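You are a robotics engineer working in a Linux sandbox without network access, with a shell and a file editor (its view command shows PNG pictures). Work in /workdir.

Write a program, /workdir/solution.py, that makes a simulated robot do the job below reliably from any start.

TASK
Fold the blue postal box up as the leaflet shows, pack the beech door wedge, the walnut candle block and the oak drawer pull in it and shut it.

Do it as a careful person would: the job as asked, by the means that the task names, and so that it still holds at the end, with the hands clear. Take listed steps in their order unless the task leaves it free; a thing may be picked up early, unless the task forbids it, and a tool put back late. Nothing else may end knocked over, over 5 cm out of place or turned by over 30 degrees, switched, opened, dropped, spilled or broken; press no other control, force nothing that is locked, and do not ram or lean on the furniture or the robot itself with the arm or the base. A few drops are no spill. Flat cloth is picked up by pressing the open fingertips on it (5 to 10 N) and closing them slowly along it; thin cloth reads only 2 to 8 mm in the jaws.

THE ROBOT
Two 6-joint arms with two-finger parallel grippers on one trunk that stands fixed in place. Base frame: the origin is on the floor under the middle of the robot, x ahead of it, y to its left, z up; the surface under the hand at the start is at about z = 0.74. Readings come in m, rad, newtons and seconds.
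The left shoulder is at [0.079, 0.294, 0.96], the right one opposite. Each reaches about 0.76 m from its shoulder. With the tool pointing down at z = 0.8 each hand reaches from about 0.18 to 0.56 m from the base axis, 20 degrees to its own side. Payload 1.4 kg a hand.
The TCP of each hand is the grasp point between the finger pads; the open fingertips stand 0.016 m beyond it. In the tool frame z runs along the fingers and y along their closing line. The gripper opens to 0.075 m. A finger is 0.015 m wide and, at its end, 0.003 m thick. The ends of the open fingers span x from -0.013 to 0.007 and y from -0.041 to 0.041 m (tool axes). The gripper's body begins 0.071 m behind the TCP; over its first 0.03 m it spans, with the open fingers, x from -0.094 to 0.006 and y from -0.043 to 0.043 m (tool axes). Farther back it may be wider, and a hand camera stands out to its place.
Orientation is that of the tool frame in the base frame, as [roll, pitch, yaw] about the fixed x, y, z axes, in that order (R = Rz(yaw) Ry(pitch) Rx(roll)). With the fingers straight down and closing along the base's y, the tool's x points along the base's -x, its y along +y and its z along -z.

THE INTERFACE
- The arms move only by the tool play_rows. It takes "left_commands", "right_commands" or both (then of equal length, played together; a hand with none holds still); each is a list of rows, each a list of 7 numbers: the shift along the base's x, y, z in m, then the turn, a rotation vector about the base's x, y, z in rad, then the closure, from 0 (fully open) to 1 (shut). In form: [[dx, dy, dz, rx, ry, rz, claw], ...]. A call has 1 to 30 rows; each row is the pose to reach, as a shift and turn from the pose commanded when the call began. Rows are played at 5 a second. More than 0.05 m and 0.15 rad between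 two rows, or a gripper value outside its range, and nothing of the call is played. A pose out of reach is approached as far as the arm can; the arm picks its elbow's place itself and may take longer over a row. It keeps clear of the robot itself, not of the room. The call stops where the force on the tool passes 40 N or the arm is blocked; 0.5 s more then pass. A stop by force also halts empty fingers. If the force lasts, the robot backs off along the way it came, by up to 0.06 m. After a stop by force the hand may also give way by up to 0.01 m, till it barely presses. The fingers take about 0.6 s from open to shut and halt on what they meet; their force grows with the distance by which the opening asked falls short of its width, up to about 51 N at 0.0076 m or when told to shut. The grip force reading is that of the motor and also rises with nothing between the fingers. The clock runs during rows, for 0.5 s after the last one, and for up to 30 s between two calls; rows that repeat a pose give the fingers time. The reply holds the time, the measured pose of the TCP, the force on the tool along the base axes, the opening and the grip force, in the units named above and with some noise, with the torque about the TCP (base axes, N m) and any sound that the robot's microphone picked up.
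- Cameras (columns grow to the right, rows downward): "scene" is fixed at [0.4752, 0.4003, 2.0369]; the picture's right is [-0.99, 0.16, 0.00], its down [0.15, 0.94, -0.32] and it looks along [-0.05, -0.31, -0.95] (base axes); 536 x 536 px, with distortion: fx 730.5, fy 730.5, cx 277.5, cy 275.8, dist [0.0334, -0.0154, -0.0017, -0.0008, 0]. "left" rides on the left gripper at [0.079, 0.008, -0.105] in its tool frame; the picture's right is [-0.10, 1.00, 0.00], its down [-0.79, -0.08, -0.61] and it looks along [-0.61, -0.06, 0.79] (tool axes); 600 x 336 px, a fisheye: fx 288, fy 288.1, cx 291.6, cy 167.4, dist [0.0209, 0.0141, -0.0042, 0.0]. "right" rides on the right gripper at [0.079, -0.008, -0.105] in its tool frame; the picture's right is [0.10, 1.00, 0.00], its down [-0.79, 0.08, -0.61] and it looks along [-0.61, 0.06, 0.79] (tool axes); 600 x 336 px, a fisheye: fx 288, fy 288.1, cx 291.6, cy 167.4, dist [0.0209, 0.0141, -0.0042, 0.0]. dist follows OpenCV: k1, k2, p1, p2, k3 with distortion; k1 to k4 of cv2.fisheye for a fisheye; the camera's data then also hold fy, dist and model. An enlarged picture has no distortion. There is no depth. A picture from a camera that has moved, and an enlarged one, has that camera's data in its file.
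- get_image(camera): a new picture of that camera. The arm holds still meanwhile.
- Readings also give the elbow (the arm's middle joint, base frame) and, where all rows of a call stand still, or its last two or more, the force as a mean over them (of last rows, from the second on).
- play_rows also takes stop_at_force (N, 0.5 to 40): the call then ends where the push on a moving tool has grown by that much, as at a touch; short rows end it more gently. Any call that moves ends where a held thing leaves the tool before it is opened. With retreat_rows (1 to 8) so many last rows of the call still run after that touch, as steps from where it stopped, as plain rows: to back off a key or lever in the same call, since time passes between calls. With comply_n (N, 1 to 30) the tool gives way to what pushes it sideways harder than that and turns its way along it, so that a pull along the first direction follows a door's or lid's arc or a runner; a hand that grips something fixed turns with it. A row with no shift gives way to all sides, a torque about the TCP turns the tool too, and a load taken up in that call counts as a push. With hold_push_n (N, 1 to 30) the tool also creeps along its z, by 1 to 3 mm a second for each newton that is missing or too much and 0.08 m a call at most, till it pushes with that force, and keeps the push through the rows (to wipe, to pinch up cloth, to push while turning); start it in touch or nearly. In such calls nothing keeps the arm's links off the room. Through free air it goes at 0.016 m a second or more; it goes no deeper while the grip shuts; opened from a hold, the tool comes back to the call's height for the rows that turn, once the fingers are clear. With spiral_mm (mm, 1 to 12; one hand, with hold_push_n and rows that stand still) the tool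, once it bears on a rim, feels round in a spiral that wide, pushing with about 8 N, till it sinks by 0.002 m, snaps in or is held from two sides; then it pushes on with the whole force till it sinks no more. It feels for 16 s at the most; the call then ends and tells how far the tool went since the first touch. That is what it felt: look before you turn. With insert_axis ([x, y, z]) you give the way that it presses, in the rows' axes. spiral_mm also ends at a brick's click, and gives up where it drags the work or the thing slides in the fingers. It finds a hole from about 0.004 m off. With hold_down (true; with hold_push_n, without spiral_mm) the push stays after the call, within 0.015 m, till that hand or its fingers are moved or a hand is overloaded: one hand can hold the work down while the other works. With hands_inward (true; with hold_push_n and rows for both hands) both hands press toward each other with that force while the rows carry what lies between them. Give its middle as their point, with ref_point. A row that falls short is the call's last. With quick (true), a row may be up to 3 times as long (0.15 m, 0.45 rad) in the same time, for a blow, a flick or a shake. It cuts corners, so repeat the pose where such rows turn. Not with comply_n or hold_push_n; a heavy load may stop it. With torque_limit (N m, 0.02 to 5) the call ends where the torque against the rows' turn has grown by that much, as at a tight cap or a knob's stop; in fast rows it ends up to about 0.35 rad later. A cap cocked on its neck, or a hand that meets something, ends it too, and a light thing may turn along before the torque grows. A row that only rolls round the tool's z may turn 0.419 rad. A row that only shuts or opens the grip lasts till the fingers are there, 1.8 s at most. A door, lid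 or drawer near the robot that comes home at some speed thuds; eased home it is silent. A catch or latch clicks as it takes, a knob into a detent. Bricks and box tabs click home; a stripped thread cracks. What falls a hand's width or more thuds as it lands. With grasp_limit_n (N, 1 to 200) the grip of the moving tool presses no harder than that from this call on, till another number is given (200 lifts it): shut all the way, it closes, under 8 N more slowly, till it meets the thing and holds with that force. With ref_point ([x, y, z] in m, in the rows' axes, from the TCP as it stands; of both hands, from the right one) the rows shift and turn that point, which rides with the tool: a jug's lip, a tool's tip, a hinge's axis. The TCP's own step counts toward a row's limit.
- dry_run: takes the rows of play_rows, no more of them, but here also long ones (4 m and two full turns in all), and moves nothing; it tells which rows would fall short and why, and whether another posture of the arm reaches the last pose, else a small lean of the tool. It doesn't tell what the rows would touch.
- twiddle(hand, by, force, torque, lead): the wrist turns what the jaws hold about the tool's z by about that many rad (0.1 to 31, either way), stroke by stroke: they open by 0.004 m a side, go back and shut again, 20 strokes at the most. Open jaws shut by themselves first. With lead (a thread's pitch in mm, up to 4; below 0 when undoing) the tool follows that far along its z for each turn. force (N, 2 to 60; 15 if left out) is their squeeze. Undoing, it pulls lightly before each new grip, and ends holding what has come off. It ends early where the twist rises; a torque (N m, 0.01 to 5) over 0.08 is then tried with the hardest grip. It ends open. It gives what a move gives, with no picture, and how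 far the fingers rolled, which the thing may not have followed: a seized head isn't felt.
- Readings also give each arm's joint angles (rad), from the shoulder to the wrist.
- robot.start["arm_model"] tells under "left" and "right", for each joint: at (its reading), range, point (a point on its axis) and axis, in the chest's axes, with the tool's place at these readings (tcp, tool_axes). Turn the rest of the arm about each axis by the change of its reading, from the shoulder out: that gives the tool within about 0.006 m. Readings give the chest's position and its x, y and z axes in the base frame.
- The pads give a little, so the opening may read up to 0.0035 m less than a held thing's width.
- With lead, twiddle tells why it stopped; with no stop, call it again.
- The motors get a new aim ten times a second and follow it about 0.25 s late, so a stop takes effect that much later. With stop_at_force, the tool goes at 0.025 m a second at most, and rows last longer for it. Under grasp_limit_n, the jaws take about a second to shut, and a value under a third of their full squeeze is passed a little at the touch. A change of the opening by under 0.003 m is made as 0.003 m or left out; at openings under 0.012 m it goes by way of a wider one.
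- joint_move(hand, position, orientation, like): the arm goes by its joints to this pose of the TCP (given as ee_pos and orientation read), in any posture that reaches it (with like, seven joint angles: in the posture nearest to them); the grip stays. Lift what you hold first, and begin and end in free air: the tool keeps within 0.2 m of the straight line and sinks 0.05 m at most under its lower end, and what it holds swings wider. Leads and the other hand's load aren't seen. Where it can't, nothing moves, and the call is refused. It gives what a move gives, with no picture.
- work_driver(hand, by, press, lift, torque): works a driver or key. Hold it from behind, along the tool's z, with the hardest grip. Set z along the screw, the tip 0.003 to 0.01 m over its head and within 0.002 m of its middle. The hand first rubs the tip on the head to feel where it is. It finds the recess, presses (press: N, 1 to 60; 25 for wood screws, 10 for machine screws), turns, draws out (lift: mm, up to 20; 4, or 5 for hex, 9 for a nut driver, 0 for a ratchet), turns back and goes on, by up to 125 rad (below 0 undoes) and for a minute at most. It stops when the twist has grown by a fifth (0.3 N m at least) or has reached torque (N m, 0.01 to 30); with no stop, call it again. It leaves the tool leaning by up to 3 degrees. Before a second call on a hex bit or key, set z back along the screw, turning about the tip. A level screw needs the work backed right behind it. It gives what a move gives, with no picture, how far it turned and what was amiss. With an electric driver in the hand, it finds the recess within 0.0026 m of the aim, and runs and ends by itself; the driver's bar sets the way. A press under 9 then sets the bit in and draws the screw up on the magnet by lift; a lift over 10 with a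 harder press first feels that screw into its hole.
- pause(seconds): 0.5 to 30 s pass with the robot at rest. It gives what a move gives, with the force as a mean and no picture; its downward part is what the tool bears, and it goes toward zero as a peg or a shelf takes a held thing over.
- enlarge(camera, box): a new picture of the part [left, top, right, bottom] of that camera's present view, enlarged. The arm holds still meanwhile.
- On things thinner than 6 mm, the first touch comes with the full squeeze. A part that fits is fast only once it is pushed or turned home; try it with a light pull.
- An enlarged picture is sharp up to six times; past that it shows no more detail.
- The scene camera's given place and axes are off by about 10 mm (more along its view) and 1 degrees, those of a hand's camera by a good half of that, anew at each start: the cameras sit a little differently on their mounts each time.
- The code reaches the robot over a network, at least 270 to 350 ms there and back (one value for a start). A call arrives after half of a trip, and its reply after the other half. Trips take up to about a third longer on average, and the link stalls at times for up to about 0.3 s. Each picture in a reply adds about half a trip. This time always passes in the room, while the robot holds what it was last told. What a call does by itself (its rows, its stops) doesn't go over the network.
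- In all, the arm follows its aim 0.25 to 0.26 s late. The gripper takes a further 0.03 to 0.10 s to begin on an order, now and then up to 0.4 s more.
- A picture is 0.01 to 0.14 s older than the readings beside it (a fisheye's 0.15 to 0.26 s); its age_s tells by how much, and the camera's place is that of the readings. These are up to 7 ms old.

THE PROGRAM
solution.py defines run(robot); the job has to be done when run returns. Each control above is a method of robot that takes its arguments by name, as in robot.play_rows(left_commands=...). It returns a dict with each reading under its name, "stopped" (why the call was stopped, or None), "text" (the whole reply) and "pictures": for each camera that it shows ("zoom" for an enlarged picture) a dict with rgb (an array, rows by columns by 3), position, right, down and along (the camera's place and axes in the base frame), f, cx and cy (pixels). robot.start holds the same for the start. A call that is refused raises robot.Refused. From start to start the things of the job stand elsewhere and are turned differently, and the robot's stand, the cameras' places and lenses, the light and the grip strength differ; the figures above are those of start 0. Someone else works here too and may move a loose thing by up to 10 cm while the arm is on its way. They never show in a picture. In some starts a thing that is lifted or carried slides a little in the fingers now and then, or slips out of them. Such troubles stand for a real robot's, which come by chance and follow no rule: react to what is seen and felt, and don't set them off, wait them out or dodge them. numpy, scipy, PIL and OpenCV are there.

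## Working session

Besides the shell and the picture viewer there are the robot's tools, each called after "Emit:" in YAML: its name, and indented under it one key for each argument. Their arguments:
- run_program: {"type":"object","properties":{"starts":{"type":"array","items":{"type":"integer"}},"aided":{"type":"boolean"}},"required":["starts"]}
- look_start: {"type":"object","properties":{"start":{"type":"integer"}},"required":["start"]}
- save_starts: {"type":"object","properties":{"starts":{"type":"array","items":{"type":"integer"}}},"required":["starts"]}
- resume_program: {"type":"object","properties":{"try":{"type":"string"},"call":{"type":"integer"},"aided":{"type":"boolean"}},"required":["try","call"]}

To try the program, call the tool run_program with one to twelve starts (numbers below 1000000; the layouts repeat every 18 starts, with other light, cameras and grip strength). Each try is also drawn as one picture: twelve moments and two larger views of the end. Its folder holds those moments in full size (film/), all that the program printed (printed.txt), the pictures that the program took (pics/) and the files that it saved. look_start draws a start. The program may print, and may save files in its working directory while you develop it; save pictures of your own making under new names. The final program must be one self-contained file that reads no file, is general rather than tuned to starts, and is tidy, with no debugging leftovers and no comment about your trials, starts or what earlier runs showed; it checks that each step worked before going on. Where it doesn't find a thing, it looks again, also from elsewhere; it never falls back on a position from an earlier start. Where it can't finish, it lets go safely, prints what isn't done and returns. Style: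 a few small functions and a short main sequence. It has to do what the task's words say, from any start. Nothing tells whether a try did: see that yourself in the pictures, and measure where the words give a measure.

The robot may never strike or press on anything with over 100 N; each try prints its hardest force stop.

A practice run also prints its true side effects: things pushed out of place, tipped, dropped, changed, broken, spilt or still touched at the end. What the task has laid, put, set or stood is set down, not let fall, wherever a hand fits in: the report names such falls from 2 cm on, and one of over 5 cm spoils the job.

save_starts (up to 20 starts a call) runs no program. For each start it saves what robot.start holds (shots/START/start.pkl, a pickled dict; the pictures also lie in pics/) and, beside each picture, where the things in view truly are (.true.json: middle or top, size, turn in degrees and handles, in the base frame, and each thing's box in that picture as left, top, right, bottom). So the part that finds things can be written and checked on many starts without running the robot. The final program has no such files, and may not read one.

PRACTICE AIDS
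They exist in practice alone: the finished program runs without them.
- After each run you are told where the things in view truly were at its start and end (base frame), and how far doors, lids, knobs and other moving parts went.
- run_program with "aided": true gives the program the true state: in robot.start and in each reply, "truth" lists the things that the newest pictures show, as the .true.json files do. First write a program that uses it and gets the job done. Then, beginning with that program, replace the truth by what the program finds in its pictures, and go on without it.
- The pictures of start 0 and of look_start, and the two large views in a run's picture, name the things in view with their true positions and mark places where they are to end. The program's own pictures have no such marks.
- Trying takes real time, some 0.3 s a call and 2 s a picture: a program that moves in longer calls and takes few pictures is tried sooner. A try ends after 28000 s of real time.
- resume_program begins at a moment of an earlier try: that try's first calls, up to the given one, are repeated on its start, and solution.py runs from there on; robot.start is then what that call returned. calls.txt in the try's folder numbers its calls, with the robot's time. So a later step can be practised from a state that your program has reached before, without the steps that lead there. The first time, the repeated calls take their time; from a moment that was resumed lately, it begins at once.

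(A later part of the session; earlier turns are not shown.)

```bash
cd /workdir && cat src/m_lid.py src/n_main.py src/dev.py
```

```text
# ---------------------------------------------------------------- the back wall and the lid

SHUT = {"back": rad(88), "lid": rad(93), "flap": rad(86), "wing+": rad(92), "wing-": rad(92)}


class Closer:
    """The hand that takes the lid over, leaning back; places are those of its front finger, from the back wall's crease."""

    def __init__(self, yaw, pitch, along):
        self.R, self.along, self.cost = leaning(yaw, 0, rad(31)) @ about(1, pitch), along, abs(pitch) / 150 + abs(along) / 30

    def stroke(self, box, points, widths=0, pushes=(0, 0, 0)):
        return stroke(box.crease("back"), self.R, np.array(points) + self.along * Y + corner_drop(self.R) * Z, widths, pushes, 0.07, -X)

    def lifting(self, box, angles, width, back=0, pull=0):
        """The jaws stand astride the flap and take the lid's end up."""
        angles, back = np.broadcast_arrays(np.atleast_1d(angles), back)
        R = about(1, -0.6 * angles) @ self.R
        points = arc(0.204, angles, self.along) - R[:, :, 2] * (0.018 + back[:, None])
        return stroke(box.crease("back"), R, points, width, arc(pull, angles + 0.6), 0.08)

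    def freeing(self, box):
        return self.lifting(box, rad(32), 0.036, [0, 0, 0, 0.045])

    def raising(self, box):
        """From behind the lid's end to the back wall, which it pushes upright."""
        points = np.array([[235, 0, 75], [200, 0, 70], [150, 0, 110], [95, 0, 150], [45, 0, 150], [20, 0, 100], [3, 0, 45], [3, 0, 45]]) / 1e3
        return self.stroke(box, points, 0, np.outer([0, 0, 1, 1, 1.5, 2.5, 4, 4], -X))

    def leaving(self, box):
        return self.stroke(box, np.array([[30, 0, 70], [80, 0, 120], [150, 0, 140], [175, 0, 165]]) / 1e3)

    def pushing(self, box, angles, offset=0):
        """Behind the lid, with the back wall and the lid together bent so far."""
        angles = np.atleast_1d(angles)
        r = np.interp(angles, rad([45, 75, 100, 135, 145, 180]), [0.158, 0.138, 0.135, 0.074, 0.061, 0.058])
        points = arc(0.051, np.minimum(angles, np.pi / 2)) + arc(r, angles) + arc(0.004, angles - np.pi / 2)
        return self.stroke(box, points - np.outer(np.interp(angles, rad([45, 75]), [0.018, 0]), Z) + offset,
                           np.interp(angles, rad([100, 135]), [0, 0.073]), arc(np.interp(angles, rad([110, 135]), [1.5, 0]), angles + np.pi / 2))

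    def on_lid(self, box, x, z, pushes=(0, 0, 0)):
        """The front finger is on the lid, and the other one behind the back wall."""
        return self.stroke(box, [x, 0, z], 0.073, pushes)


CLOSERS = [Closer(*how) for how in product((np.pi / 2, -np.pi / 2), rad([0, 15, -15, 30, -30]), (0, 0.03, -0.03))]


def back_task(box):
    holds = presses([[u, v, CARD] for v in (0.02, -0.01) for u in (0, 0.025, -0.025)])
    start = box.angles["back"]
    return Task([Work([c.lifting(box, start, 0.036, 0.05), c.lifting(box, [start, rad(35), rad(68)], 0.02), c.freeing(box),
                       c.raising(box), c.leaving(box)], holds, -HOLD * Z, c.cost, c) for c in CLOSERS], family("back"), [{"back": a} for a in rad([30, 60, 90])], 0.003)


def raise_back(bench):
    """Takes the lid's end up by the flap, then pushes the back wall upright."""
    plan = bench.plan(back_task(bench.box))
    arm, closer = plan.arm, plan.work.how
    bench.begin(plan)
    box, start = bench.box, bench.box.angles["back"]
    bench.expect("back", rad(32), rad(-2), rad(50))
    bench.do(arm, closer.lifting(box, start, 0.036, [0.025, 0]), hold=HOLD)
    bench.hands.grip(arm, 0)
    bench.do(arm, closer.lifting(box, np.linspace(start, rad(68), 8)[1:], 0, pull=2), hold=HOLD)
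    bench.do(arm, closer.lifting(box, rad([60, 50, 40, 32]), 0), hold=HOLD)
    bench.do(arm, closer.freeing(box), hold=HOLD)
    bench.look(arm)
    if bench.box.angles["back"] < rad(22):
        raise Failed("the back wall doesn't come up")
    bench.expect("back", rad(40), rad(20), rad(60))
    bench.do(arm, closer.raising(bench.box), hold=HOLD)
    bench.do(arm, closer.leaving(bench.box), hold=HOLD)
    bench.end(plan)


def tucking(box, R, along, x, z, push=0):
    """The upper finger of the hand that leans out over the front wall, in the frame of that wall's crease."""
    return stroke(box.crease("front"), R, np.array([x, along, z]) + corner_drop(R) * Z, 0.01, -push * X, 0.08, -X)


def shut_task(box):
    turns = [leaning(yaw, 0, lean) @ about(1, pitch) for lean, pitch, yaw in product(rad([40, 32]), rad([0, 15, -15, 30, -30]), rad([90, -90]))]
    holds = np.array([tucking(box, R, along, -0.006, 0.0535).poses[0] for along in (0, 0.025, -0.025) for R in turns])
    return Task([Work([c.pushing(box, box.angles["back"] + box.angles["lid"], [0.04, 0, 0]), c.pushing(box, rad([75, 100, 120, 135, 156, 180]))],
                      holds, -HOLD * Z, c.cost, c) for c in CLOSERS],
                family("back"), [{"back": a, "lid": b} for a, b in rad([[60, 0], [90, 0], [90, 22], [90, 45]])], 0.003)


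def lower_lid(bench, plan, tuck):
    """Takes the lid over till the flap hangs just before the front wall; gives how much higher the hand has to aim."""
    box, arm, closer, tucker = bench.box, plan.arm, plan.work.how, bench.hands.other(plan.arm)
    start = box.angles["back"] + box.angles["lid"]
    for angles in np.array_split(np.linspace(start, rad(135), 10), 4):
        bench.do(arm, closer.pushing(box, angles), hold=HOLD)
    offset = np.zeros(3)
    for k, point in enumerate(np.array([[-47, 0, 96], [-48, 0, 86], [-50, 0, 81.5]]) / 1e3):
        if k == 1:
            bench.do(tucker, chain(tuck(-0.006, 0.0535), tuck(-0.003, 0.06), tuck(0.03, 0.075), tuck(0.045, 0.095)))
        bench.do(arm, closer.on_lid(box, *(point + offset)[::2]), hold=HOLD * (k == 0))
        offset += 0.7 * (point - bench.place(arm, "back", -1)) * [1, 0, 1]
    return offset[2]


def tuck_flap(bench, plan, tuck, offset):
    """One hand pushes the flap in behind the front wall, while the other one presses the lid down."""
    box, arm, closer, tucker = bench.box, plan.arm, plan.work.how, bench.hands.other(plan.arm)
    for x, z, push in ((0.01, 0.093, 1), (-0.005, 0.085, 3), (-0.013, 0.083, 3.5), (-0.014, 0.083, 4)):
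        bench.do_both({tucker: tuck(x, z, push), arm: closer.on_lid(box, -0.061, 0.0815 + offset, -X)})
        offset += 0.6 * (0.0815 - bench.place(arm, "back", -1)[2])
    for low, z, press in ((0.072, 0.077, 1), (0.061, 0.072, 2), (0.061, 0.066, 5), (0.061, 0.063, 8), (0.061, 0.063, 11)):
        bench.do_both({tucker: tuck(-0.013, low, 4), arm: closer.on_lid(box, -0.061, z + offset, -X - press * Z)})
        if bench.place(arm, "back", -1)[2] < 0.066:
            break
    bench.do_both({tucker: tuck(0.01, 0.08), arm: closer.on_lid(box, -0.059, 0.063 + offset, -X - press * Z)})
    bench.do(tucker, tuck(0.04, 0.11))
    bench.do(arm, closer.on_lid(box, -0.059, 0.054, -14 * Z))
    bench.hands.wait(5)
    bench.do(arm, chain(closer.on_lid(box, -0.055, 0.065), closer.on_lid(box, -0.02, 0.13)))


def shut_lid(bench):
    plan = bench.plan(shut_task(bench.box))
    bench.begin(plan, 0.01)
    hold = inv(bench.box.crease("front")) @ plan.hold
    tuck = partial(tucking, bench.box, hold[:3, :3], hold[1, 3])
    bench.guesses = [SHUT] + [{"back": a, "lid": b} for a in rad(np.arange(40, 68, 2)) for b in rad(np.arange(30, 60, 2.5))]
    tuck_flap(bench, plan, tuck, lower_lid(bench, plan, tuck))
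    bench.box = bench.box.folded({name: SHUT[name] for name in ("back", "lid")})
    bench.look(bench.hands.other(plan.arm))
    if bench.box.angles["back"] + bench.box.angles["lid"] < rad(172):
        raise Failed("the lid doesn't stay shut")


# ---------------------------------------------------------------- the job

STEPS = [("finding the things", calibrate),
         ("folding the side walls up", lambda bench: fold_each(bench, ["side+", "side-"], nip_task, nip_up)),
         ("folding the ears in", lambda bench: fold_each(bench, [name for name in NAMES if kind(name) == "ear"], ear_task, fold_ear)),
         ("folding the front wall up", raise_front),
         ("rolling the inner wall in", roll_front),
         ("folding the wings and the flap up", lambda bench: fold_each(bench, ["wing+", "wing-", "flap"], nip_task, nip_up)),
         ("folding the back wall up", raise_back),
         ("packing the drawer pull", partial(pack, "oak")),
         ("packing the door wedge", partial(pack, "beech")),
         ("packing the candle block", partial(pack, "walnut")),
         ("shutting the lid", shut_lid)]


def attempt(bench, step, tries=4):
    """Does a step; where it goes wrong, lets go, looks again and starts it over. Tells whether it got done."""
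    for k in range(tries):
        bench.whim = 0.012 if k else 0.001
        try:
            if k:
                bench.let_go()
            if k and step is not calibrate:
                bench.look()
            step(bench)
            return True
        except (Failed, bench.hands.robot.Refused) as trouble:
            print(trouble)
    return False


def run(robot):
    bench = Bench(robot)
    left = list(dropwhile(lambda step: attempt(bench, step[1]), STEPS))
    with suppress(Failed, robot.Refused):
        bench.let_go()
    print("Not done: " + ", ".join(what for what, _ in left) if left else "The box is folded, packed and shut.")


# ---------------------------------------------------------------- DEV
import pickle, time, os, traceback
np.set_printoptions(precision=3, suppress=True, linewidth=220)
_DEV = dict(calls=0, t=0.0, truth={}, last=None, G=None, seen=set(), help=True, dump=True, notes=True, t0=time.time())
def log(*a):
    line = f"[{_DEV['calls']} {_DEV['t']:.0f}s] " + " ".join(f"{x:.3f}" if isinstance(x, float) else str(x) for x in a)
    with open("log.txt", "a") as f: f.write(line + "\n")
_NAMES = {'right side':'side+','left side':'side-','right front ear':'front ear+','left front ear':'front ear-','right back ear':'back ear+','left back ear':'back ear-',
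 'front wall':'front','wall top':'rim','inner wall':'inner','back wall':'back','lid':'lid','lid flap':'flap','right lid wing':'wing+','left lid wing':'wing-'}
class Spy:
    def __init__(s, robot):
        s.r = robot; s.start = robot.start; s.Refused = robot.Refused; s.note(robot.start)
    def note(s, r):
        _DEV['t'] = r.get('t', _DEV['t']); _DEV['last'] = {k: v for k, v in r.items() if k != 'pictures'}
        _DEV['seen'] = set()
        for t in r.get('truth') or []:
            n = t['name'].replace('blue postal box ', ''); n = _NAMES.get(n, n); _DEV['truth'][n] = t; _DEV['seen'].add(n)
    def __getattr__(s, n):
        def f(**k):
            if _DEV['t'] - _DEV.get('step_t', 0) > 520: raise RuntimeError('dev cap')
            try: r = getattr(s.r, n)(**k)
            except s.Refused as e: _DEV['calls'] += 1; log('REFUSED', n, e); raise
            _DEV['calls'] += 1; s.note(r)
            ex = [l for l in r['text'].split('\n') if not l.startswith(('left', 'right', 't:', 'taken', 'chest', 'stops so')) or 'short' in l]
            if any(ex) and n not in ('enlarge', 'get_image'): log('TEXT', ex)
            if n == 'joint_move': log('joint_move', k['hand'])
            return r
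        return f
def tr(*names):
    T = _DEV['truth']; b = T.get('blue postal box')
    if not b: return ''
    now = {n: round(T[n]['now'], 1 if n in ('rim', 'inner') and T['inner']['now'] > 95 else None) for n in PANELS if n in T and 'inner' in T or n in T and n != 'rim'}; now['box'] = (*np.round(np.array(b['centre'][:2])*1e3).astype(int).tolist(), b['yaw'], b['tilt'])
    old = _DEV.get('told', {}) if not names else {}; _DEV['told'] = now
    return " ".join(f"{n.replace(' ear','E')}={v}{'' if n in _DEV['seen'] or n == 'box' else '?'}" for n, v in now.items() if v != old.get(n, 0))
def true_box():
    T = _DEV['truth']; b = T['blue postal box']
    ang = {n: rad(T[n]['now']) for n in PANELS if n in T}
    x0 = np.r_[b['centre'][:2], rad(b['yaw'])]
    m = Box(np.eye(4), ang); P = [np.zeros(2)]; Q = [b['centre'][:2]]
    for n in PANELS:
        if n in T and n in _DEV['seen'] and 'pivot' in T[n] and n[:4] != 'wing' and 'ear' not in n and abs(m.crease(n)[2,3]) < .003:
            P.append(m.crease(n)[:2, 3]); Q.append(T[n]['pivot'][:2])
    P = np.c_[np.array(P), np.zeros(len(P))]
    x = least_squares(lambda x: np.r_[(apply(flat_pose(*x), P)[:, :2] - Q).ravel(), (x[2]-x0[2])*.05], x0).x
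    return Box(flat_pose(*x), ang)
def true_items():
    G = np.eye(4) if _DEV['G'] is None else _DEV['G']
    return {n.split()[0]: G @ flat_pose(*t['centre'][:2], rad(t['yaw'])) for n, t in _DEV['truth'].items() if n.split()[0] in SIZES}
def keep(name, B):
    r = B.hands.robot; B.hands.robot = None
    pickle.dump((_DEV, B, {c: r.start['pictures'][c] for c in r.start['pictures']}), open(f"ck_{name}.pkl", "wb")); B.hands.robot = r
    log("CHECKPOINT", name, "call", _DEV['calls'], 'real %.0f' % (time.time() - _DEV['t0']), tr(1))
class _U(pickle.Unpickler):
    def find_class(s, m, n):
        return globals()[n] if n in globals() and isinstance(globals()[n], type) and not m.startswith(('numpy', 'scipy')) else super().find_class(m, n)
def load(path, robot):
    d, B, pics = _U(open(path, "rb")).load(); _DEV.update({k: v for k, v in d.items() if k not in ('help', 'dump', 'notes', 't0')})
    for a in B.hands.arms: a.error = np.vstack([a.error, np.zeros((6 - len(a.error), 6))])
    B.hands.robot = Spy(robot); B.hands.robot.start = dict(robot.start, pictures=pics)
    return B
def publish():
    import sys, types
    m = types.ModuleType(Arm.__module__); m.__dict__.update(globals()); sys.modules[Arm.__module__] = m
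def describe(plan):
    if plan.arm is None: return ''
    d=lambda T: "p%s cam %.0f lean %.0f to %.0f" % (np.round(T[:3,3]*1e3), np.degrees(azimuth(T[:3,0])), np.degrees(np.arccos(-T[2,2])), np.degrees(azimuth(-T[:3,2])))
    return plan.arm.side + ' ' + d(plan.work.strokes[0].poses[0]) + ('' if plan.hold is None else ' HOLD ' + d(plan.hold))
def _note(B, arm, s):
    p = apply(inv(B.box.T), arm.tip()[:3, 3])
    F = inv(B.box.T) @ arm.tip(arm.q - .12 * (arm.aim - arm.q), arm.way)
    if _DEV['notes']: log('  at', np.round(p*1e3).astype(int), 'off', np.round((p - s.poses[-1][:3, 3])*1e3).astype(int), 'flex', np.round((F[:3, 3] - s.poses[-1][:3, 3])*1e3).astype(int),
        np.round(np.degrees(turn_of(F[:3, :3] @ s.poses[-1][:3, :3].T))).astype(int), 'F', np.round(arm.force @ B.box.T[:3, :3]).astype(int), 'w%.0f' % (arm.width*1e3), tr())
_do, _both, _look, _track, _fit_item, _slide, _calibrate = Bench.do, Bench.do_both, Bench.look, track, fit_item, slide, calibrate
def do_(B, arm, s, **k):
    r = _do(B, arm, s, **k); _note(B, arm, s); return r
def both_(B, strokes):
    _both(B, strokes)
    for arm, s in strokes.items(): _note(B, arm, s)
def raw(v): return (v.picture, v.T, v.doubt)
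def truth_now():
    if 'blue postal box' not in _DEV['truth'] or _DEV['G'] is None: return None
    b = true_box(); return Box(_DEV['G'] @ b.T, b.angles)
def track(views, box, guesses):
    t = time.process_time(); r = _track(views, box, guesses)
    _DEV['tracked'] = ([raw(v) for v in views], box, guesses, r, time.process_time() - t); return r
def look_(B, arm=None):
    _DEV['seen_any'] = set(); prior = B.box
    try: moved = _look(B, arm)
    finally:
        T = truth_now(); views, box, guesses, (got, share), secs = _DEV.pop('tracked')
        if _DEV['dump']: pickle.dump((views, box, guesses, T, _DEV['seen'], got, share), open('look_%04d.pkl' % _DEV['calls'], 'wb'))
    if T is None:
        log('look share %.2f moved %.0f' % (share, moved*1e3), ' '.join('%s=%.0f' % (n.replace(' ear','E'), np.degrees(a)) for n, a in B.box.angles.items() if abs(a - _DEV.get('shown', {}).get(n, 0)) > rad(2))); _DEV['shown'] = dict(B.box.angles)
        return moved
    e = place_of(inv(T.T) @ B.box.T); bad = {n: np.degrees(B.box.angles[n] - T.angles[n]) for n in NAMES[1:] if n in _DEV['seen']}
    far = np.abs(e * [1, 1, .1]).max() > .005 or any(abs(v) > (20 if n in ('rim', 'inner') else 8) for n, v in bad.items())
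    log('LOOK' if far else 'look', 'share %.2f %.1fs moved %.0f err %.1f %.1f %.1f' % (share, secs, moved*1e3, e[0]*1e3, e[1]*1e3, np.degrees(e[2])),
        ' '.join('%s%+.0f' % (n.replace(' ear','E')+':', v) for n, v in bad.items() if abs(v) > (8 if n in ('rim', 'inner') else 2.5)), '|', tr())
    if far and _DEV['help']:
        B.box = Box(T.T, B.box.angles | {n: T.angles[n] for n in bad})
        moved = np.abs(apply(inv(prior.T) @ T.T, prior.corners()) - prior.corners()).max()
    return moved
def fit_item(views, name, middle, span, taken=()):
    r = _fit_item(views, name, middle, span, taken); T = true_items().get(name)
    if _DEV['G'] is not None and (len(views) > 1 or views[0].picture['f'] > 1000):
        if _DEV['dump']: pickle.dump(([raw(v) for v in views], name, middle, span, taken, T, r), open('item_%04d.pkl' % _DEV['calls'], 'wb'))
        if T is not None: log('   item err', name, np.round(place_of(inv(T) @ r[0]) * [1e3, 1e3, 57.3]), [(t['centre'][2], t.get('tilt')) for n, t in _DEV['truth'].items() if n.startswith(name)])
    return r
_fit_arms = fit_arms
def fit_arms(tours, blank):
    if _DEV['dump']: pickle.dump((tours, blank), open('tours_%04d.pkl' % _DEV['calls'], 'wb'))
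    return _fit_arms(tours, blank)
def slide(B, goal):
    log('SLIDE from', place_of(B.box.T) * [1, 1, 57.3], 'to', place_of(goal) * [1, 1, 57.3]); _DEV['slides'] = _DEV.get('slides', 0) + 1
    _slide(B, goal); log('slid', place_of(inv(goal) @ B.box.T) * [1e3, 1e3, 57.3])
Bench.do, Bench.do_both, Bench.look = do_, both_, look_
_print = print
def print(*a): log('PRINT', *a)
def steps(B, first, last=99):
    for k, (what, step) in list(enumerate(STEPS))[first:last + 1]:
        log('STEP', k, what); _DEV['step_t'] = _DEV['t']
        if not attempt(B, step): log('FAILED', what); return False
        if k == 0 and 'blue postal box' in _DEV['truth']:
            _DEV['G'] = B.box.T @ inv(true_box().T); log('G', place_of(inv(true_box().T) @ B.box.T) * [1e3, 1e3, 57.3], {n: np.round(place_of(inv(true_items().get(n, T)) @ T) * [1e3, 1e3, 57.3]) for n, T in B.items.items()})
        keep(str(k), B)
    if last > 10: B.let_go(); B.hands.picture('scene'); log('DONE', tr(1))
    return True
def auto(robot, more=99, last=99):
    import glob, re
    if robot.start['t'] < 1: return steps(Bench(Spy(robot)), 0, min(more - 1, last))
    for f in sorted(glob.glob('/workdir/runs/*/log.txt'))[::-1]:
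        for t, k in re.findall(r' (\d+)s\] CHECKPOINT (\d+)', open(f).read()):
            if abs(int(t) - robot.start['t']) < 3:
                path = f.replace('log.txt', 'ck_%s.pkl' % k); B = _U(open(path, 'rb')).load()[1]
                if all(np.abs(np.array(robot.start[a.side + '_joint angles'])[JOINTS] - a.q).max() < .01 for a in B.hands.arms):
                    B = load(path, robot); log('RESUMED', path); return steps(B, int(k) + 1, min(int(k) + more, last))
    log('no checkpoint')
def run(robot):
    publish()
    try: main(robot)
    except Exception: log(traceback.format_exc()); _print(traceback.format_exc()[-400:])
def why(arm, T, width, push, things, panels):
    q, margin = arm.solve(T); aim = q + arm.strain(q, push)
    balls, aimed = arm_balls(arm, q, width), arm_balls(arm, aim, width)
    lim = np.minimum(q - arm.range[:, 0], arm.range[:, 1] - q)
    parts = dict(joint=(np.minimum.reduce([margin, arm.margin(aim), 2.25 - q[..., 2]]) - .03) / 10, card=np.minimum(gaps(balls, panels), over_table(balls))[..., TIPS:].min(-1) + .004,
        things=gaps(balls, things).min(-1) - .008, chest=gaps(aimed, [CHEST]).min(-1) - .008, give=(0.135 - np.linalg.norm(aimed[0][..., 0, :] - balls[0][..., 0, :], axis=-1)) / 2)
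    k = min(parts, key=lambda k: parts[k].min()); i = parts[k].argmin()
    return '%s %.0f@%d%s' % (k, parts[k].min() * 1e3, i, ' j%d' % (lim[i].argmin() + 1 if lim[i].min() < .2 else 0) if k == 'joint' else '')
def whys(B, task, T=None, top=6):
    box = Box(B.box.T if T is None else T, B.box.angles); poses, widths, pushes = joined(task.works); out = []
    for arm in B.hands.arms:
        for k, w in enumerate(task.works):
            out.append((why(arm, box.T @ poses[k], widths[k], wrench(pushes[k], box.T[:3, :3]), B.things(), box.blocks(set(PANELS) - set(task.moving))), arm.side[0], k))
    return sorted(out, key=lambda o: -float(o[0].split()[1].split('@')[0]))[:top]
```

```bash
cd /workdir && cat my/r.sh my/f.sh my/p.sh b.sh; my/r.sh 066_start3 10 75 0 150
```

```text
#!/bin/bash
# usage: r.sh run step [nlines] [skip] : terse log of a step
awk -v k="STEP $2" -v n=${3:-30} -v s=${4:-0} 'index($0,k){f=1} f && !/route|joint_move| bend |STEP/{if(++c>s) print; if(c>=n) exit}' /workdir/runs/$1/log.txt | sed -e 's/np.float64//g; s/array//g; s/  */ /g; s/\[ /[/g; s/ [0-9]*s\]/]/; s/\.0, 0)/)/; s/flex \[[^]]*\] \[[^]]*\] //; s/the force on the tool passed its limit at/force/; s/(the readings.*//; s/share //; s/frontE/fE/g; s/backE/bE/g; s/ HOLD.*//' | cut -c1-${5:-120}
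#!/bin/bash
# usage: f.sh run step from count : terse 'at' lines
awk -v k="STEP $2" 'index($0,k){f=1;next} /STEP|CHECKPOINT/{f=0} f' /workdir/runs/$1/log.txt | grep -E "\] +at |PRINT|TEXT" | sed -E 's/flex \[[^]]*\] \[[^]]*\] //; s/  */ /g; s/\[ /[/g; s/^\[[0-9]+ [0-9]+s\] (at )?//; s/^\[-?[0-9]+ /[/; s/ box=.*//; s/off \[-?[0-9]+ /o[/; s/F \[-?[0-9]+ /F[/; s/side/s/g; s/inner/i/; s/front/f/g; s/ w50//; s/ (back|lid|backE.)=[-0-9]+\??//g; s/PRINT.*/PRINT/' | tail -n +$3 | head -$4 | cut -c1-${5:-90}
#!/bin/bash
# usage: p.sh dir from to [width] [exclude]
awk -v a=$2 -v b=$3 '{c=substr($1,2)+0} c>=a && c<=b' /workdir/runs/$1/log.txt | grep -Ev "${5:-route|joint_move}" | sed -e 's/np.float64//g; s/array//g; s/  */ /g; s/\[ /[/g; s/ [0-9]*s\]/]/; s/\.0, 0)/)/; s/the force on the tool passed its limit at/force/; s/(the readings.*//; s/share //' | cut -c1-${4:-170}
#!/bin/bash
# usage: b.sh 'python statement(s) for main(robot)' [extra file]
cd /workdir; cat src/[a-z]_*.py src/dev.py $2 > solution.py; printf 'def main(robot):\n    %s\n' "$1" >> solution.py
python3 -c "
import runpy; runpy.run_path('solution.py')" && python3 -m pyflakes solution.py 2>/dev/null | grep -v "redefinition\|imported but" | head
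[507] plan ['back'] 0.018 right p[-0. 291. 105.] cam 0 lean 31 to 90
[510] LOOK 0.58 0.1s moved 5 err -4.8 -2.1 -0.4 front:-8 flap:+4 side-:+8 | 
[512] at [0 182 163] off [0 -7 3] F [-1 0 -4] w0 back=58 lid=2 box=(464, 27, -178)
[513] at [1 76 190] off [1 -7 1] F [10 3 -2] w0 back=88 lid=6
[514] at [3 52 150] off [3 -1 0] F [0 2 3] w28 back=90 lid=22
[515] at [0 60 98] off [0 -3 10] F [0 0 5] w73 lid=39 bE-=90
[516] at [0 61 89] off [0 -4 10] F [1 0 4] w73 lid=42
[517] at [-2 -132 94] off [-2 -1 0] F [-1 2 -2] w10 rim=81.1 inner=98.0 lid=43
[518] at [0 63 72] off [0 -5 11] F [-1 0 4] w73 lid=52
[519] at [0 60 63] off [0 -7 9] F [4 2 4] w73 lid=60
[520] at [2 -100 90] off [2 -4 -2] F [8 -4 1] w10 lid=63 flap=49 box=(466, 34, -178)
[520] at [-1 51 61] off [-1 0 7] F [10 6 3] w73 
[521] at [1 -84 81] off [1 -3 -3] F [5 -5 1] w10 lid=59 flap=81
[521] at [-2 53 65] off [-2 1 10] F [-5 2 0] w73 
[522] at [1 -75 78] off [1 -2 -4] F [9 -7 1] w10 lid=58 flap=94 wing-=93
[522] at [-2 53 66] off [-2 2 11] F [-2 4 0] w73 
[523] at [1 -72 78] off [1 0 -4] F [8 -5 0] w9 lid=57 flap=99 box=(466, 35, -178)
[523] at [-2 53 66] off [-2 1 12] F [0 4 7] w73 
[524] at [1 -70 67] off [1 3 -4] F [-1 -1 1] w10 lid=62 flap=103 box=(467, 35, -178)
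[524] at [-2 50 62] off [-2 -2 14] F [-1 3 8] w73 
[525] at [0 -72 59] off [0 1 -1] F [-1 -2 3] w9 lid=64
[525] at [-3 49 58] off [-3 -3 15] F [-2 4 9] w73 
[526] at [0 -71 59] off [0 1 -1] F [1 -2 2] w9 lid=65
[526] at [-3 49 57] off [-3 -2 20] F [1 4 14] w73 
[527] at [0 -71 59] off [0 2 -1] F [-1 -2 4] w9 
[527] at [-2 48 55] off [-2 -3 21] F [-1 6 17] w73 
[528] at [0 -71 58] off [0 1 -2] F [-1 -1 3] w9 flap=104
[528] at [-2 49 54] off [-2 -3 20] F [1 5 19] w73 
[529] at [1 -105 70] off [1 -9 -8] F [1 -1 -6] w9 back=86 lid=76 flap=38 bE+=89 bE-=89
[529] at [0 48 48] off [0 -5 14] F [-4 -1 10] w73 
[530] at [-2 -127 111] off [-2 -1 2] F [0 0 -2] w10 back=87 lid=89 flap=28 wing+=94 bE-=90 box=(466, 28, -178)
[531] at [-1 60 33] off [-1 6 -3] F [5 0 7] w73 lid=90 flap=26 box=(466, 27, -178)
[533] at [0 95 113] off [0 3 0] F [0 -1 -3] w73 back=62 lid=57 flap=33 bE-=87
[536] look 0.18 1.2s moved 5 err -3.1 1.9 -0.1 back:+3 lid:-5 flap:+6 | back=61
[536] PRINT the lid doesn't stay shut
[542] look 0.57 0.0s moved 4 err 1.1 3.2 0.4 | back=52? lid=55? bE-=86?
[542] plan ['back'] 0.013 right p[-0. 96. 169.] cam 0 lean 31 to 90
[545] look 0.50 0.1s moved 1 err 0.9 1.9 -0.1 wing-:+4 | 
[547] at [4 49 154] off [4 -4 5] F [-3 1 6] w28 rim=81.2 inner=97.9 back=60 lid=61
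[548] at [4 53 145] off [4 -1 22] F [-6 4 12] w47 rim=81.3 inner=97.8 back=62 wing-=92
[549] at [5 54 136] off [5 -3 30] F [-5 3 13] w60 rim=81.5 inner=97.6 back=63 lid=60
[550] at [4 59 127] off [4 -4 38] F [-2 4 12] w74 rim=81.6 inner=97.5 back=64 bE+=108
[551] at [3 57 123] off [3 -8 45] F [0 5 13] w74 back=66 bE+=112 wing-=91 bE-=114
[552] at [0 -133 94] off [0 -2 0] F [-1 1 -3] w9 rim=81.7 inner=97.4 back=67 lid=59 bE+=118 bE-=119
[553] at [-4 53 82] off [-4 -16 48] F [1 4 12] w74 back=68 lid=58 bE+=117 box=(466, 55, -176)
[554] at [-5 52 79] off [-5 -20 62] F [1 3 17] w74 bE+=119 bE-=120
[555] at [1 -92 94] off [1 3 2] F [9 -3 1] w9 back=64 lid=59 flap=34 wing+=93 bE+=104 wing-=90 bE-=103 box=(462, 114, -176)
[555] at [-11 35 38] off [-11 -17 36] F [8 6 8] w74 
[556] at [-3 -73 90] off [-3 8 6] F [7 -3 2] w9 back=54 lid=64 flap=46 bE-=87 box=(462, 116, -176)
[556] at [-11 44 37] off [-11 -8 21] F [-4 2 0] w73 
[557] at [-2 -62 88] off [-2 11 6] F [8 -2 2] w9 back=53 lid=62 flap=44 bE+=91 bE-=86 box=(461, 118, -177)
[557] at [-8 46 39] off [-8 -6 7] F [-5 1 -3] w73 
[558] at [-1 -59 85] off [-1 13 3] F [8 -2 1] w9 back=52 lid=55
[558] at [1 47 47] off [1 -5 1] F [1 1 -4] w73 
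[559] at [1 -61 74] off [1 12 3] F [2 1 3] w9 
[559] at [1 47 50] off [1 -5 -2] F [0 1 -4] w73 
[560] at [0 -61 63] off [0 12 3] F [1 1 2] w9 
[560] at [4 49 40] off [4 -2 -7] F [-1 0 2] w73 
[561] at [0 -94 84] off [0 1 5] F [2 1 -3] w9 back=53
[561] at [4 54 32] off [4 1 -6] F [0 -1 3] w73 
[562] at [0 -125 110] off [0 1 1] F [0 1 -4] w9 
[563] at [8 65 14] off [8 11 -22] F [2 -1 13] w73 
[565] at [0 95 113] off [0 2 1] F [0 -1 -4] w73 
[568] LOOK 0.14 1.1s moved 15 err 0.6 104.8 1.4 back:+10 flap:-16 wing-:+6 | 
[568] PRINT the lid doesn't stay shut
[574] look 0.55 0.0s moved 3 err 1.0 2.7 -0.2 | 
[574] plan ['back'] 0.013 right p[-30. 96. 168.] cam -8 lean 34 to 63
[577] look 0.46 0.1s moved 1 err 0.6 2.9 -0.2 | 
[579] at [-24 46 158] off [6 -7 8] F [-1 1 6] w28 rim=83.7 inner=95.4 lid=61 bE-=90
[580] at [-26 48 149] off [4 -6 25] F [-3 3 12] w47 rim=86 inner=94 lid=60 bE-=98
[581] at [-26 47 142] off [4 -10 35] F [-3 3 12] w60 rim=87 inner=92 fE+=91 wing-=89 bE-=104 box=(463, 118, -176)
[582] at [-29 49 134] off [1 -14 44] F [0 3 11] w73 back=66 lid=59 bE-=109 box=(463, 119, -176)
[583] at [-31 48 132] off [-1 -17 52] F [2 4 11] w73 wing-=88 bE-=113 box=(464, 119, -176)
[584] at [0 -132 94] off [0 -1 0] F [2 1 -4] w10 front=89 back=68 lid=58 bE+=116 fE+=90 bE-=115 box=(465, 124, -175)
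[585] at [-52 56 83] off [-22 -19 52] F [0 4 12] w73 wing+=92 bE+=114 wing-=87 bE-=113 box=(466, 143, -172)
```

```bash
cd /workdir && my/r.sh 066_start8 10 60 0 150
```

```text
[504] plan ['back'] 0.018 right p[-0. 291. 106.] cam 0 lean 31 to 90
[507] look 0.66 0.1s moved 1 err 0.7 -0.6 -0.1 rim:-10 fE+:-3 fE-:-3 | 
[509] at [0 185 163] off [0 -5 3] F [1 1 -4] w0 lid=2 fE-=91
[510] at [0 80 189] off [0 -3 1] F [9 4 -2] w0 lid=6
[511] at [1 55 149] off [1 2 -1] F [-1 2 4] w28 lid=22
[512] at [0 61 94] off [0 -2 5] F [-1 -2 5] w72 back=90 lid=41 bE-=90
[513] at [0 62 85] off [0 -4 6] F [0 -1 5] w72 lid=45
[514] at [-1 -133 94] off [-1 -2 0] F [1 1 -3] w10 rim=82.7
[515] at [0 62 72] off [0 -5 8] F [1 -1 5] w72 lid=52
[516] at [0 60 65] off [0 -6 8] F [2 1 5] w73 lid=58
[517] at [2 -101 88] off [2 -5 -4] F [9 -6 0] w10 lid=64 flap=56 fE-=90 box=(426, -28, 179)
[517] at [-1 54 60] off [-1 2 5] F [9 6 4] w72 
[518] at [2 -84 80] off [2 -3 -4] F [8 -5 0] w10 lid=61 flap=86
[518] at [-2 55 63] off [-2 4 5] F [1 5 -2] w72 
[519] at [2 -73 79] off [2 -1 -3] F [9 -6 0] w10 lid=59 flap=101 box=(426, -27, 179)
[519] at [-1 55 65] off [-1 3 6] F [0 5 -1] w72 
[520] at [1 -70 80] off [1 2 -2] F [6 -5 0] w10 flap=106 box=(427, -26, 179)
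[520] at [-2 55 65] off [-2 3 7] F [0 4 0] w72 
[521] at [1 -70 68] off [1 3 -3] F [0 -1 2] w10 lid=63 flap=108
[521] at [-2 53 61] off [-2 1 8] F [-1 4 7] w72 
[522] at [2 -71 58] off [2 2 -2] F [-1 0 2] w10 lid=67
[522] at [-2 51 56] off [-2 0 8] F [-1 5 8] w72 
[523] at [2 -71 58] off [2 2 -2] F [-1 -1 3] w10 
[523] at [-2 52 55] off [-2 0 12] F [1 5 14] w72 
[524] at [1 -70 58] off [1 3 -2] F [0 -3 2] w10 inner=96.4 lid=79 flap=122
[524] at [-2 51 44] off [-2 -1 4] F [-1 3 11] w73 
[525] at [2 -96 77] off [2 0 -2] F [-7 2 -3] w10 rim=82.8 back=88 lid=95 flap=85 box=(426, -28, 179)
[525] at [-2 55 31] off [-2 1 -9] F [1 0 8] w73 
[526] at [1 -126 107] off [1 -1 -2] F [1 2 -4] w10 side-=90
[527] at [-1 56 29] off [-1 2 -8] F [-1 0 15] w73 
[529] at [1 92 112] off [1 -1 -1] F [1 -1 -4] w72 
[531] look 0.59 0.7s moved 3 err -0.9 -0.2 -0.1 rim:-10 lid:-3 bE+:+5 fE+:-6 bE-:-3 fE-:-6 | 
[531] CHECKPOINT 10 call 531 real 1969 front=90 rim=82.8 inner=96.4 back=88 lid=95 flap=85 side+=90? wing+=93 bE+=90 fE+=90 side-=90? wing-=94? bE-=90
[537] DONE front=90? rim=82.8? inner=96.4? back=88? lid=95? flap=85? side+=90? wing+=93? bE+=90? fE+=90? side-=90? wing-=94? bE-=90? fE-=90? box=(426,
```

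```bash
cd /workdir && my/r.sh 066_start13 6 32 0 130; echo; my/r.sh 066_start13 10 12 0 130; grep CHECKPOINT runs/066_start13/log.txt | tail -2 | cut -c1-220
```

```text
[445] plan ['back'] -1 
[445] SLIDE from [0.377 -0.166 10.025] to [0.32 -0.06 -1.976]
[447] item err beech [0. -0. 1.] [(0.754, 0)]
[447] refit beech [0.75 0. 0. ] [0.82]
[448] item err walnut [1. -1. 90.] [(0.754, 0)]
[448] refit walnut [0. 0. 0.] [0.84]
[449] item err oak [0. -1. -180.] [(0.754, 0)]
[449] refit oak [0. 0. 0.] [0.64]
[449] plan ['floor'] 0.020 right p[87. 0. 84.] cam -90 lean 0 to -180
[452] look 0.56 0.1s moved 3 err -4.0 1.5 0.0 rim:+17 fE-:-4 | 
[459] look 0.57 0.1s moved 6 err -4.5 1.2 -0.1 front:-3 rim:+19 fE-:-4 | box=(319, -60, -1)
[459] slid [-3.063 0.696 0.553]
[459] plan ['back'] 0.004 left p[0. 320. 60.] cam 180 lean 31 to 90
[462] LOOK 0.72 0.1s moved 2 err -2.0 2.4 -0.1 front:-3 rim:+20 fE-:-5 | 
[464] at [-2 295 17] off [-2 0 0] F [0 1 3] w36 
[466] at [-2 155 208] off [-2 0 0] F [-4 7 -4] w2 back=60 lid=11 flap=29
[467] at [-1 260 126] off [-1 2 -1] F [0 -2 4] w2 lid=2 flap=47 bE+=83 box=(319, -59, -1)
[468] at [1 267 171] off [1 0 0] F [0 -2 -4] w36 back=20 flap=49 bE+=82
[470] LOOK 0.59 0.3s moved 1 err -1.0 0.6 -0.0 flap:+9 | 
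[470] PRINT the back wall doesn't come up
[474] look 0.72 0.0s moved 1 err -0.3 0.5 -0.2 flap:+3 wing-:+3 | lid=-1 box=(320, -59, -1)
[474] plan ['back'] 0.003 left p[0. 299. 129.] cam 180 lean 20 to 90
[477] look 0.69 0.1s moved 2 err -1.2 1.8 -0.1 | 
[479] at [-2 282 84] off [-2 1 -1] F [1 1 2] w36 
[481] at [-2 154 210] off [-2 -1 1] F [-7 6 -5] w2 back=62 lid=8 flap=30
[482] at [-1 258 128] off [-1 -1 1] F [-2 -2 3] w2 lid=2 flap=46 bE+=83 box=(320, -58, -1)
[483] at [0 267 171] off [0 0 -1] F [0 -1 -4] w36 back=23 flap=48 bE+=82 box=(320, -58, -2)
[485] look 0.61 0.3s moved 1 err -1.8 1.9 0.1 rim:-9 | 
[487] TEXT ['the right forearm leant on something, up to 5 N']
[487] at [-3 83 68] off [-3 -1 22] F [0 12 15] w0 back=18 lid=112 wing+=108 wing-=109 box=(320, -59, -2)
[488] at [2 257 166] off [2 0 0] F [1 0 -4] w0 back=16 flap=13 bE+=86 bE-=92
[492] LOOK 0.49 0.4s moved 70 err 1.4 -66.5 -0.3 rim:-11 lid:-54 flap:+37 bE+:-3 | lid=54

[547] plan ['back'] 0.017 left p[-0. 224. 163.] cam 180 lean 31 to 90
[550] look 0.73 0.1s moved 1 err 0.0 0.1 -0.3 | 
[552] at [1 123 189] off [1 -6 4] F [-6 4 -2] w0 lid=69 flap=15 fE+=91
[553] at [-1 57 183] off [-1 -3 1] F [-5 6 1] w4 rim=81.3 lid=82 flap=27
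[554] at [2 40 147] off [2 -12 12] F [3 1 4] w38 inner=97.8 lid=112 wing+=109 wing-=112 box=(325, -62, 1)
[555] at [2 51 103] off [2 -13 15] F [-1 -1 6] w73 lid=120 flap=71 bE+=147 wing-=113 bE-=142
[556] at [3 50 98] off [3 -16 19] F [0 -2 8] w73 lid=126 flap=69 wing+=112 bE+=149 wing-=115 bE-=146
[557] at [1 -132 97] off [1 -1 1] F [-1 1 -3] w10 back=0 flap=68 fE+=90
[558] at [3 48 93] off [3 -27 40] F [-2 -1 14] w73 back=2 lid=128 flap=58 wing+=116 bE+=150 wing-=119
[559] at [4 44 90] off [4 -39 61] F [-3 0 23] w72 back=8 lid=129 flap=26 wing+=120 wing-=125 bE-=147
[560] at [-1 -92 95] off [-1 3 2] F [7 -1 -2] w10 rim=81.4 inner=99.0 lid=134 wing+=137 wing-=138 bE-=149 box=(331, -86, 1)
[560] at [10 12 82] off [10 -40 75] F [-4 9 26] w72 
[547 1126s] CHECKPOINT 9 call 547 real 2007 front=90 rim=81.2 inner=97.9 back=10 lid=50 flap=13? side+=89 wing+=92 backE+=86 frontE+=90? side-=90 wing-=95 backE-=92 frontE-=90? box=(325, -63, 1.0, 0)
[614 1258s] CHECKPOINT 10 call 614 real 2319 front=90 rim=77.9 inner=101.3 back=17? lid=118 flap=73 side+=88 wing+=108 backE+=133? frontE+=90? side-=88 wing-=116 backE-=149 frontE-=90 box=(320, 49, 7.0, 0)
```

```bash
cd /workdir && my/r.sh 066_start8 6 32 0 130; grep -h "CHECKPOINT [256] " runs/066_start*/log.txt | grep -oE "CHECKPOINT [0-9]|back=[0-9]+|lid=[0-9]+|flap=[0-9]+|backE.=[0-9]+" | tr '\n' ' ' | sed 's/CHECKPOINT 2/\n2/g; s/CHECKPOINT/|/g; s/backE/E/g'
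```

```text
[403] plan ['back'] -0.002 right p[-0. 321. 60.] cam 0 lean 31 to 90
[403] SLIDE from [0.453 -0.055 155.876] to [0.42 -0.03 179.878]
[405] item err beech [1. 2. 1.] [(0.754, 0)]
[405] refit beech [0. 0. 0.] [0.68]
[406] item err walnut [0. -1. 90.] [(0.754, 0)]
[406] refit walnut [0. 0.75 0. ] [0.89]
[407] item err oak [2. -3. -179.] [(0.754, 0)]
[407] refit oak [0. 0. 0.] [0.45]
[407] plan ['floor'] 0.020 left p[87. 40. 84.] cam -90 lean 0 to -180
[411] look 0.68 0.1s moved 0 err 0.6 -0.0 0.1 | 
[418] look 0.68 0.1s moved 4 err 0.5 1.1 -0.0 | side+=90 box=(423, -29, 179)
[418] slid [0.001 -0.392 -0.676]
[418] plan ['back'] 0.015 right p[18. 319. 58.] cam -8 lean 34 to 63
[421] look 0.72 0.1s moved 2 err 0.1 2.7 -0.1 front:-4 | 
[423] at [6 295 15] off [2 1 -1] F [1 2 4] w36 
[425] at [6 156 207] off [1 1 -1] F [7 6 -4] w2 back=59 lid=11 flap=30 box=(423, -30, 179)
[426] at [6 258 127] off [2 0 0] F [1 -2 2] w2 lid=2 flap=46 bE-=83
[427] at [17 267 169] off [0 0 0] F [0 -1 -4] w36 back=20
[429] look 0.61 0.3s moved 1 err 1.5 1.5 -0.2 front:-6 rim:-8 bE+:+3 | 
[429] PRINT the back wall doesn't come up
[433] look 0.79 0.0s moved 2 err 0.3 3.5 0.1 | back=19? lid=-1 box=(423, -29, 179)
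[433] plan ['back'] 0.012 right p[-12. 296. 131.] cam -5 lean 24 to 51
[436] look 0.66 0.1s moved 1 err 0.4 2.0 -0.2 front:-4 rim:-9 bE+:+3 | 
[438] at [-24 282 83] off [1 2 -1] F [1 2 2] w36 
[440] at [-24 153 208] off [2 -2 1] F [10 5 -5] w2 back=62 lid=8 flap=29 box=(423, -30, 179)
[441] at [-26 259 125] off [0 1 -1] F [-1 -1 3] w2 lid=2 flap=47 box=(423, -31, 179)
[442] at [-15 267 169] off [-1 0 0] F [0 -2 -3] w36 back=23
[444] look 0.65 0.3s moved 1 err -0.0 0.8 -0.2 front:-6 rim:-11 bE+:+3 | 
[446] at [-33 82 53] off [-3 -3 5] F [-1 6 5] w0 back=90 lid=1 bE-=90
[447] at [-30 256 167] off [0 0 -1] F [8 -4 -2] w0 back=37 flap=49 bE-=84
[450] look 0.66 0.2s moved 1 err -1.2 1.8 -0.2 front:-7 rim:-12 bE+:+3 | lid=0
[450] CHECKPOINT 6 call 450 real 1703 front=90 rim=82.6 inner=96.5 back=37? flap=49 side+=90 wing+=93? bE+=90 fE+=90 side-=89 wing

2 E+=79 E-=91 | 5 flap=45 E+=79 E-=91 
2 back=1 E+=89 E-=84 | 5 flap=49 E+=89 E-=83 | 6 back=37 flap=48 E+=90 E-=84 
2 E+=91 E-=82 | 5 flap=44 E+=91 E-=82 | 6 back=37 flap=43 E+=91 E-=84 
2 E+=82 E-=90 | 5 flap=59 E+=82 E-=90 | 6 back=16 lid=54 flap=13 E+=86 E-=92 
2 E+=79 E-=91 | 5 flap=61 E+=78 E-=90 
2 E+=90 E-=91 | 5 flap=58 E+=89 E-=90 | 6 back=37 flap=51 E+=91 E-=91 
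2 E+=88 E-=82 
2 E+=88 E-=82 | 5 flap=43 E+=88 E-=82 | 6 back=37 lid=3 flap=43 E+=90 E-=84 
2 E+=82 E-=84 | 5 flap=46 E+=82 E-=84 | 6 back=37 flap=45 E+=84 E-=85 
2 E+=88 E-=92 
2 E+=91 E-=91 
2 E+=90 E-=83 | 5 flap=50 E+=90 E-=82 | 6 back=37 flap=49 E+=90 E-=84 
```

```bash
cd /workdir && my/r.sh 066_start0 6 22 0 130 | grep -v "item err\|refit"; echo; my/r.sh 066_start14 6 24 0 130| grep -v "item err\|refit"
```

```text
[353] plan ['back'] -0.002 right p[-30. 321. 59.] cam 0 lean 31 to 90
[353] SLIDE from [0.388 0.039 165.238] to [0.42 0.06 177.239]
[357] plan ['floor'] 0.020 right p[86. 40. 84.] cam 90 lean 0 to -180
[360] look 0.51 0.1s moved 2 err 2.7 1.5 -0.0 wing+:-3 | 
[367] look 0.60 0.1s moved 2 err 1.6 0.8 -0.2 | side+=90 box=(432, 69, 178)
[367] slid [0.261 -1.177 -0.273]
[367] plan ['back'] 0.015 right p[-12. 319. 57.] cam -8 lean 34 to 63
[370] look 0.69 0.1s moved 4 err 1.5 2.2 0.5 front:-5 inner:+8 | 
[372] at [-24 294 16] off [2 0 -2] F [6 1 2] w36 box=(432, 68, 178)
[374] at [-27 150 205] off [-2 -5 -3] F [8 8 -8] w2 back=45 flap=23 side+=89 bE+=85 box=(433, 67, 178)
[375] at [-26 258 125] off [-1 0 -2] F [-10 -3 -1] w2 back=19 lid=16 flap=42 bE+=83
[376] at [-13 267 171] off [0 0 1] F [0 -2 -4] w36 back=15
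[378] LOOK 0.54 0.3s moved 2 err 0.7 -1.4 -0.1 front:-9 back:+9 flap:+6 fE+:-3 fE-:-3 | 
[378] PRINT the back wall doesn't come up
[382] LOOK 0.66 0.0s moved 1 err -0.4 0.0 0.1 lid:-14 flap:+4 | lid=15
[382] plan ['back'] 0.014 right p[-12. 307. 105.] cam -6 lean 28 to 56

[605] plan ['back'] -0.053 right p[12. 319. 57.] cam -172 lean 34 to 117
[605] SLIDE from [0.418 -0.278 21.761] to [0.32 -0.27 -26.242]
[609] plan ['floor'] 0.019 right p[87. 40. 84.] cam -90 lean 0 to -180
[613] look 0.23 0.1s moved 5 err -4.9 2.2 0.1 front:-3 wing+:-7 fE+:-5 | 
[620] look 0.57 0.1s moved 5 err 2.4 -0.6 0.4 rim:+10 side+:+3 fE+:-5 | box=(319, -272, -26)
[620] slid [1.971 -4.348 0.392]
[620] plan ['back'] 0.003 left p[-64. 316. 51.] cam -163 lean 42 to 138
[623] look 0.61 0.1s moved 2 err 0.7 -1.0 0.2 side+:+3 fE+:-5 | 
[625] at [-43 293 12] off [-4 0 -2] F [-8 2 3] w36 inner=95.5
[627] at [-38 147 196] off [1 -8 -10] F [-11 10 -10] w2 rim=83.6 inner=95.6 lid=55 flap=17 side+=88 box=(320, -271, -27.0, 1)
[628] at [-41 257 123] off [-2 0 -2] F [8 -5 0] w2 lid=24 flap=40 side+=89 box=(319, -270, -26)
[629] at [-59 266 166] off [2 0 3] F [7 -3 0] w36 back=10 bE+=80
[631] LOOK 0.47 0.3s moved 4 err 4.6 -4.7 0.1 back:+13 flap:+21 side+:+3 fE+:-6 fE-:-4 | 
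[631] PRINT the back wall doesn't come up
[635] look 0.54 0.0s moved 8 err 3.8 -2.9 -0.9 back:+6 side+:+5 | 
[635] plan ['back'] -0.001 left p[-64. 299. 112.] cam -168 lean 36 to 148
[635] SLIDE from [0.32 -0.275 -27.149] to [0.36 -0.12 -15.149]
```

```bash
cd /workdir && my/r.sh 066_start14 3 42 0 125 | grep -v "item err\|refit"; grep -h "CHECKPOINT 2" runs/066_start14/log.txt runs/066_start15/log.txt | cut -c1-200
```

```text
[212] plan ['front'] -1 
[212] SLIDE from [0.368 -0.099 104.613] to [0.34 -0.09 92.613]
[213] TEXT ['left hand out of reach, approached as far as the arm can: row 15 (row 15: joint 4 at its end (1 is at the should
[218] plan ['floor'] 0.020 left p[90. -40. 84.] cam 90 lean 0 to -180
[221] look 0.53 0.1s moved 2 err 1.5 1.5 -0.1 | side-=80
[228] look 0.47 0.1s moved 41 err -0.5 0.3 -0.1 | box=(363, -96, 99)
[228] slid [-9.962 -22.368 5.46 ]
[228] plan ['front'] -0.004 right p[-18. -175. 53.] cam -1 lean 16 to -162
[228] SLIDE from [0.363 -0.099 98.073] to [0.36 -0.09 86.072]
[232] plan ['floor'] 0.020 right p[-92. -40. 84.] cam 90 lean 0 to -180
[235] look 0.63 0.1s moved 0 err -0.4 0.5 -0.1 | 
[242] look 0.67 0.1s moved 78 err -0.2 -0.3 0.0 | side-=81 box=(363, -106, 97)
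[242] slid [-17.39 -4.613 10.403]
[242] plan ['front'] 0.000 right p[0. -175. 53.] cam -1 lean 16 to -162
[242] SLIDE from [0.363 -0.108 96.474] to [0.34 -0.09 96.474]
[246] plan ['floor'] 0.020 left p[90. 40. 84.] cam 90 lean 0 to -180
[249] look 0.56 0.1s moved 3 err 2.0 0.3 -0.1 fE-:+3 | 
[256] LOOK 0.49 0.1s moved 26 err -5.3 0.0 0.0 fE+:+9 | box=(363, -97, 98)
[256] slid [-11.712 -21.669 1.463]
[256] plan ['front'] -0.004 right p[-18. -175. 53.] cam -1 lean 16 to -162
[256] SLIDE from [0.363 -0.099 97.937] to [0.36 -0.09 85.936]
[212 493s] CHECKPOINT 2 call 212 real 943 side+=83 backE+=79 frontE+=88 side-=81? backE-=91 frontE-=87 box=(368, -96, 105.0, 0)
[200 457s] CHECKPOINT 2 call 200 real 814 side+=82 backE+=90 frontE+=92 side-=82 backE-=91 frontE-=83 box=(389, -25, -151.0, 0)
```

```bash
cd /workdir && my/r.sh 066_start15 3 24 0 125 | grep -v "item err\|refit"
```

```text
[200] plan ['front'] 0.016 left p[-18. -175. 53.] cam -1 lean 16 to -162
[203] look 0.58 0.1s moved 1 err 1.0 0.6 -0.0 | 
[205] at [-20 -179 1] off [-2 -4 -3] F [1 1 6] w40 
[206] at [-20 -164 1] off [-2 4 -3] F [4 -14 3] w41 rim=-1 inner=-1
[207] at [-21 -119 79] off [-3 16 2] F [0 -4 -4] w40 front=26 rim=40 inner=13
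[208] at [-18 -175 43] off [0 0 0] F [-4 6 -2] w40 front=7 rim=17 inner=0
[210] look 0.53 0.5s moved 1 err 0.2 1.2 0.0 | 
[211] at [-16 -181 6] off [2 -6 2] F [1 1 4] w40 front=0 rim=10 inner=-2
[212] at [-18 -168 6] off [0 0 2] F [3 -10 4] w40 front=2 rim=11
[213] at [-19 -143 58] off [-1 5 6] F [0 -4 -4] w40 front=17 rim=31 inner=7
[214] at [-18 -123 75] off [0 7 4] F [4 -8 1] w40 front=28 rim=37 inner=10
[215] at [-18 -102 88] off [0 3 1] F [4 -9 1] w40 front=44 rim=36 inner=9
[216] at [-18 -74 98] off [0 3 2] F [4 -10 0] w40 front=63 rim=33 inner=8 fE-=84
[217] at [-20 -150 136] off [-2 -1 0] F [1 0 -3] w40 front=29 rim=18 inner=1 fE-=83
[220] look 0.56 0.9s moved 2 err 0.5 -0.1 -0.1 front:-4 bE-:+3 | 
[220] PRINT the front wall doesn't stay up
[224] look 0.79 0.1s moved 1 err 0.4 0.4 0.0 | 
[224] CHECKPOINT 3 call 224 real 891 front=29? rim=18? inner=1 side+=82? bE+=90 fE+=92? side-=82? bE-=91? fE-=83? box=(389, -
[224] plan ['front'] 0.001 left p[-0. -208. 87.] cam -0 lean 0 to -180
[224] SLIDE from [0.384 -0.03 -151.212] to [0.36 -0.09 -175.214]
```

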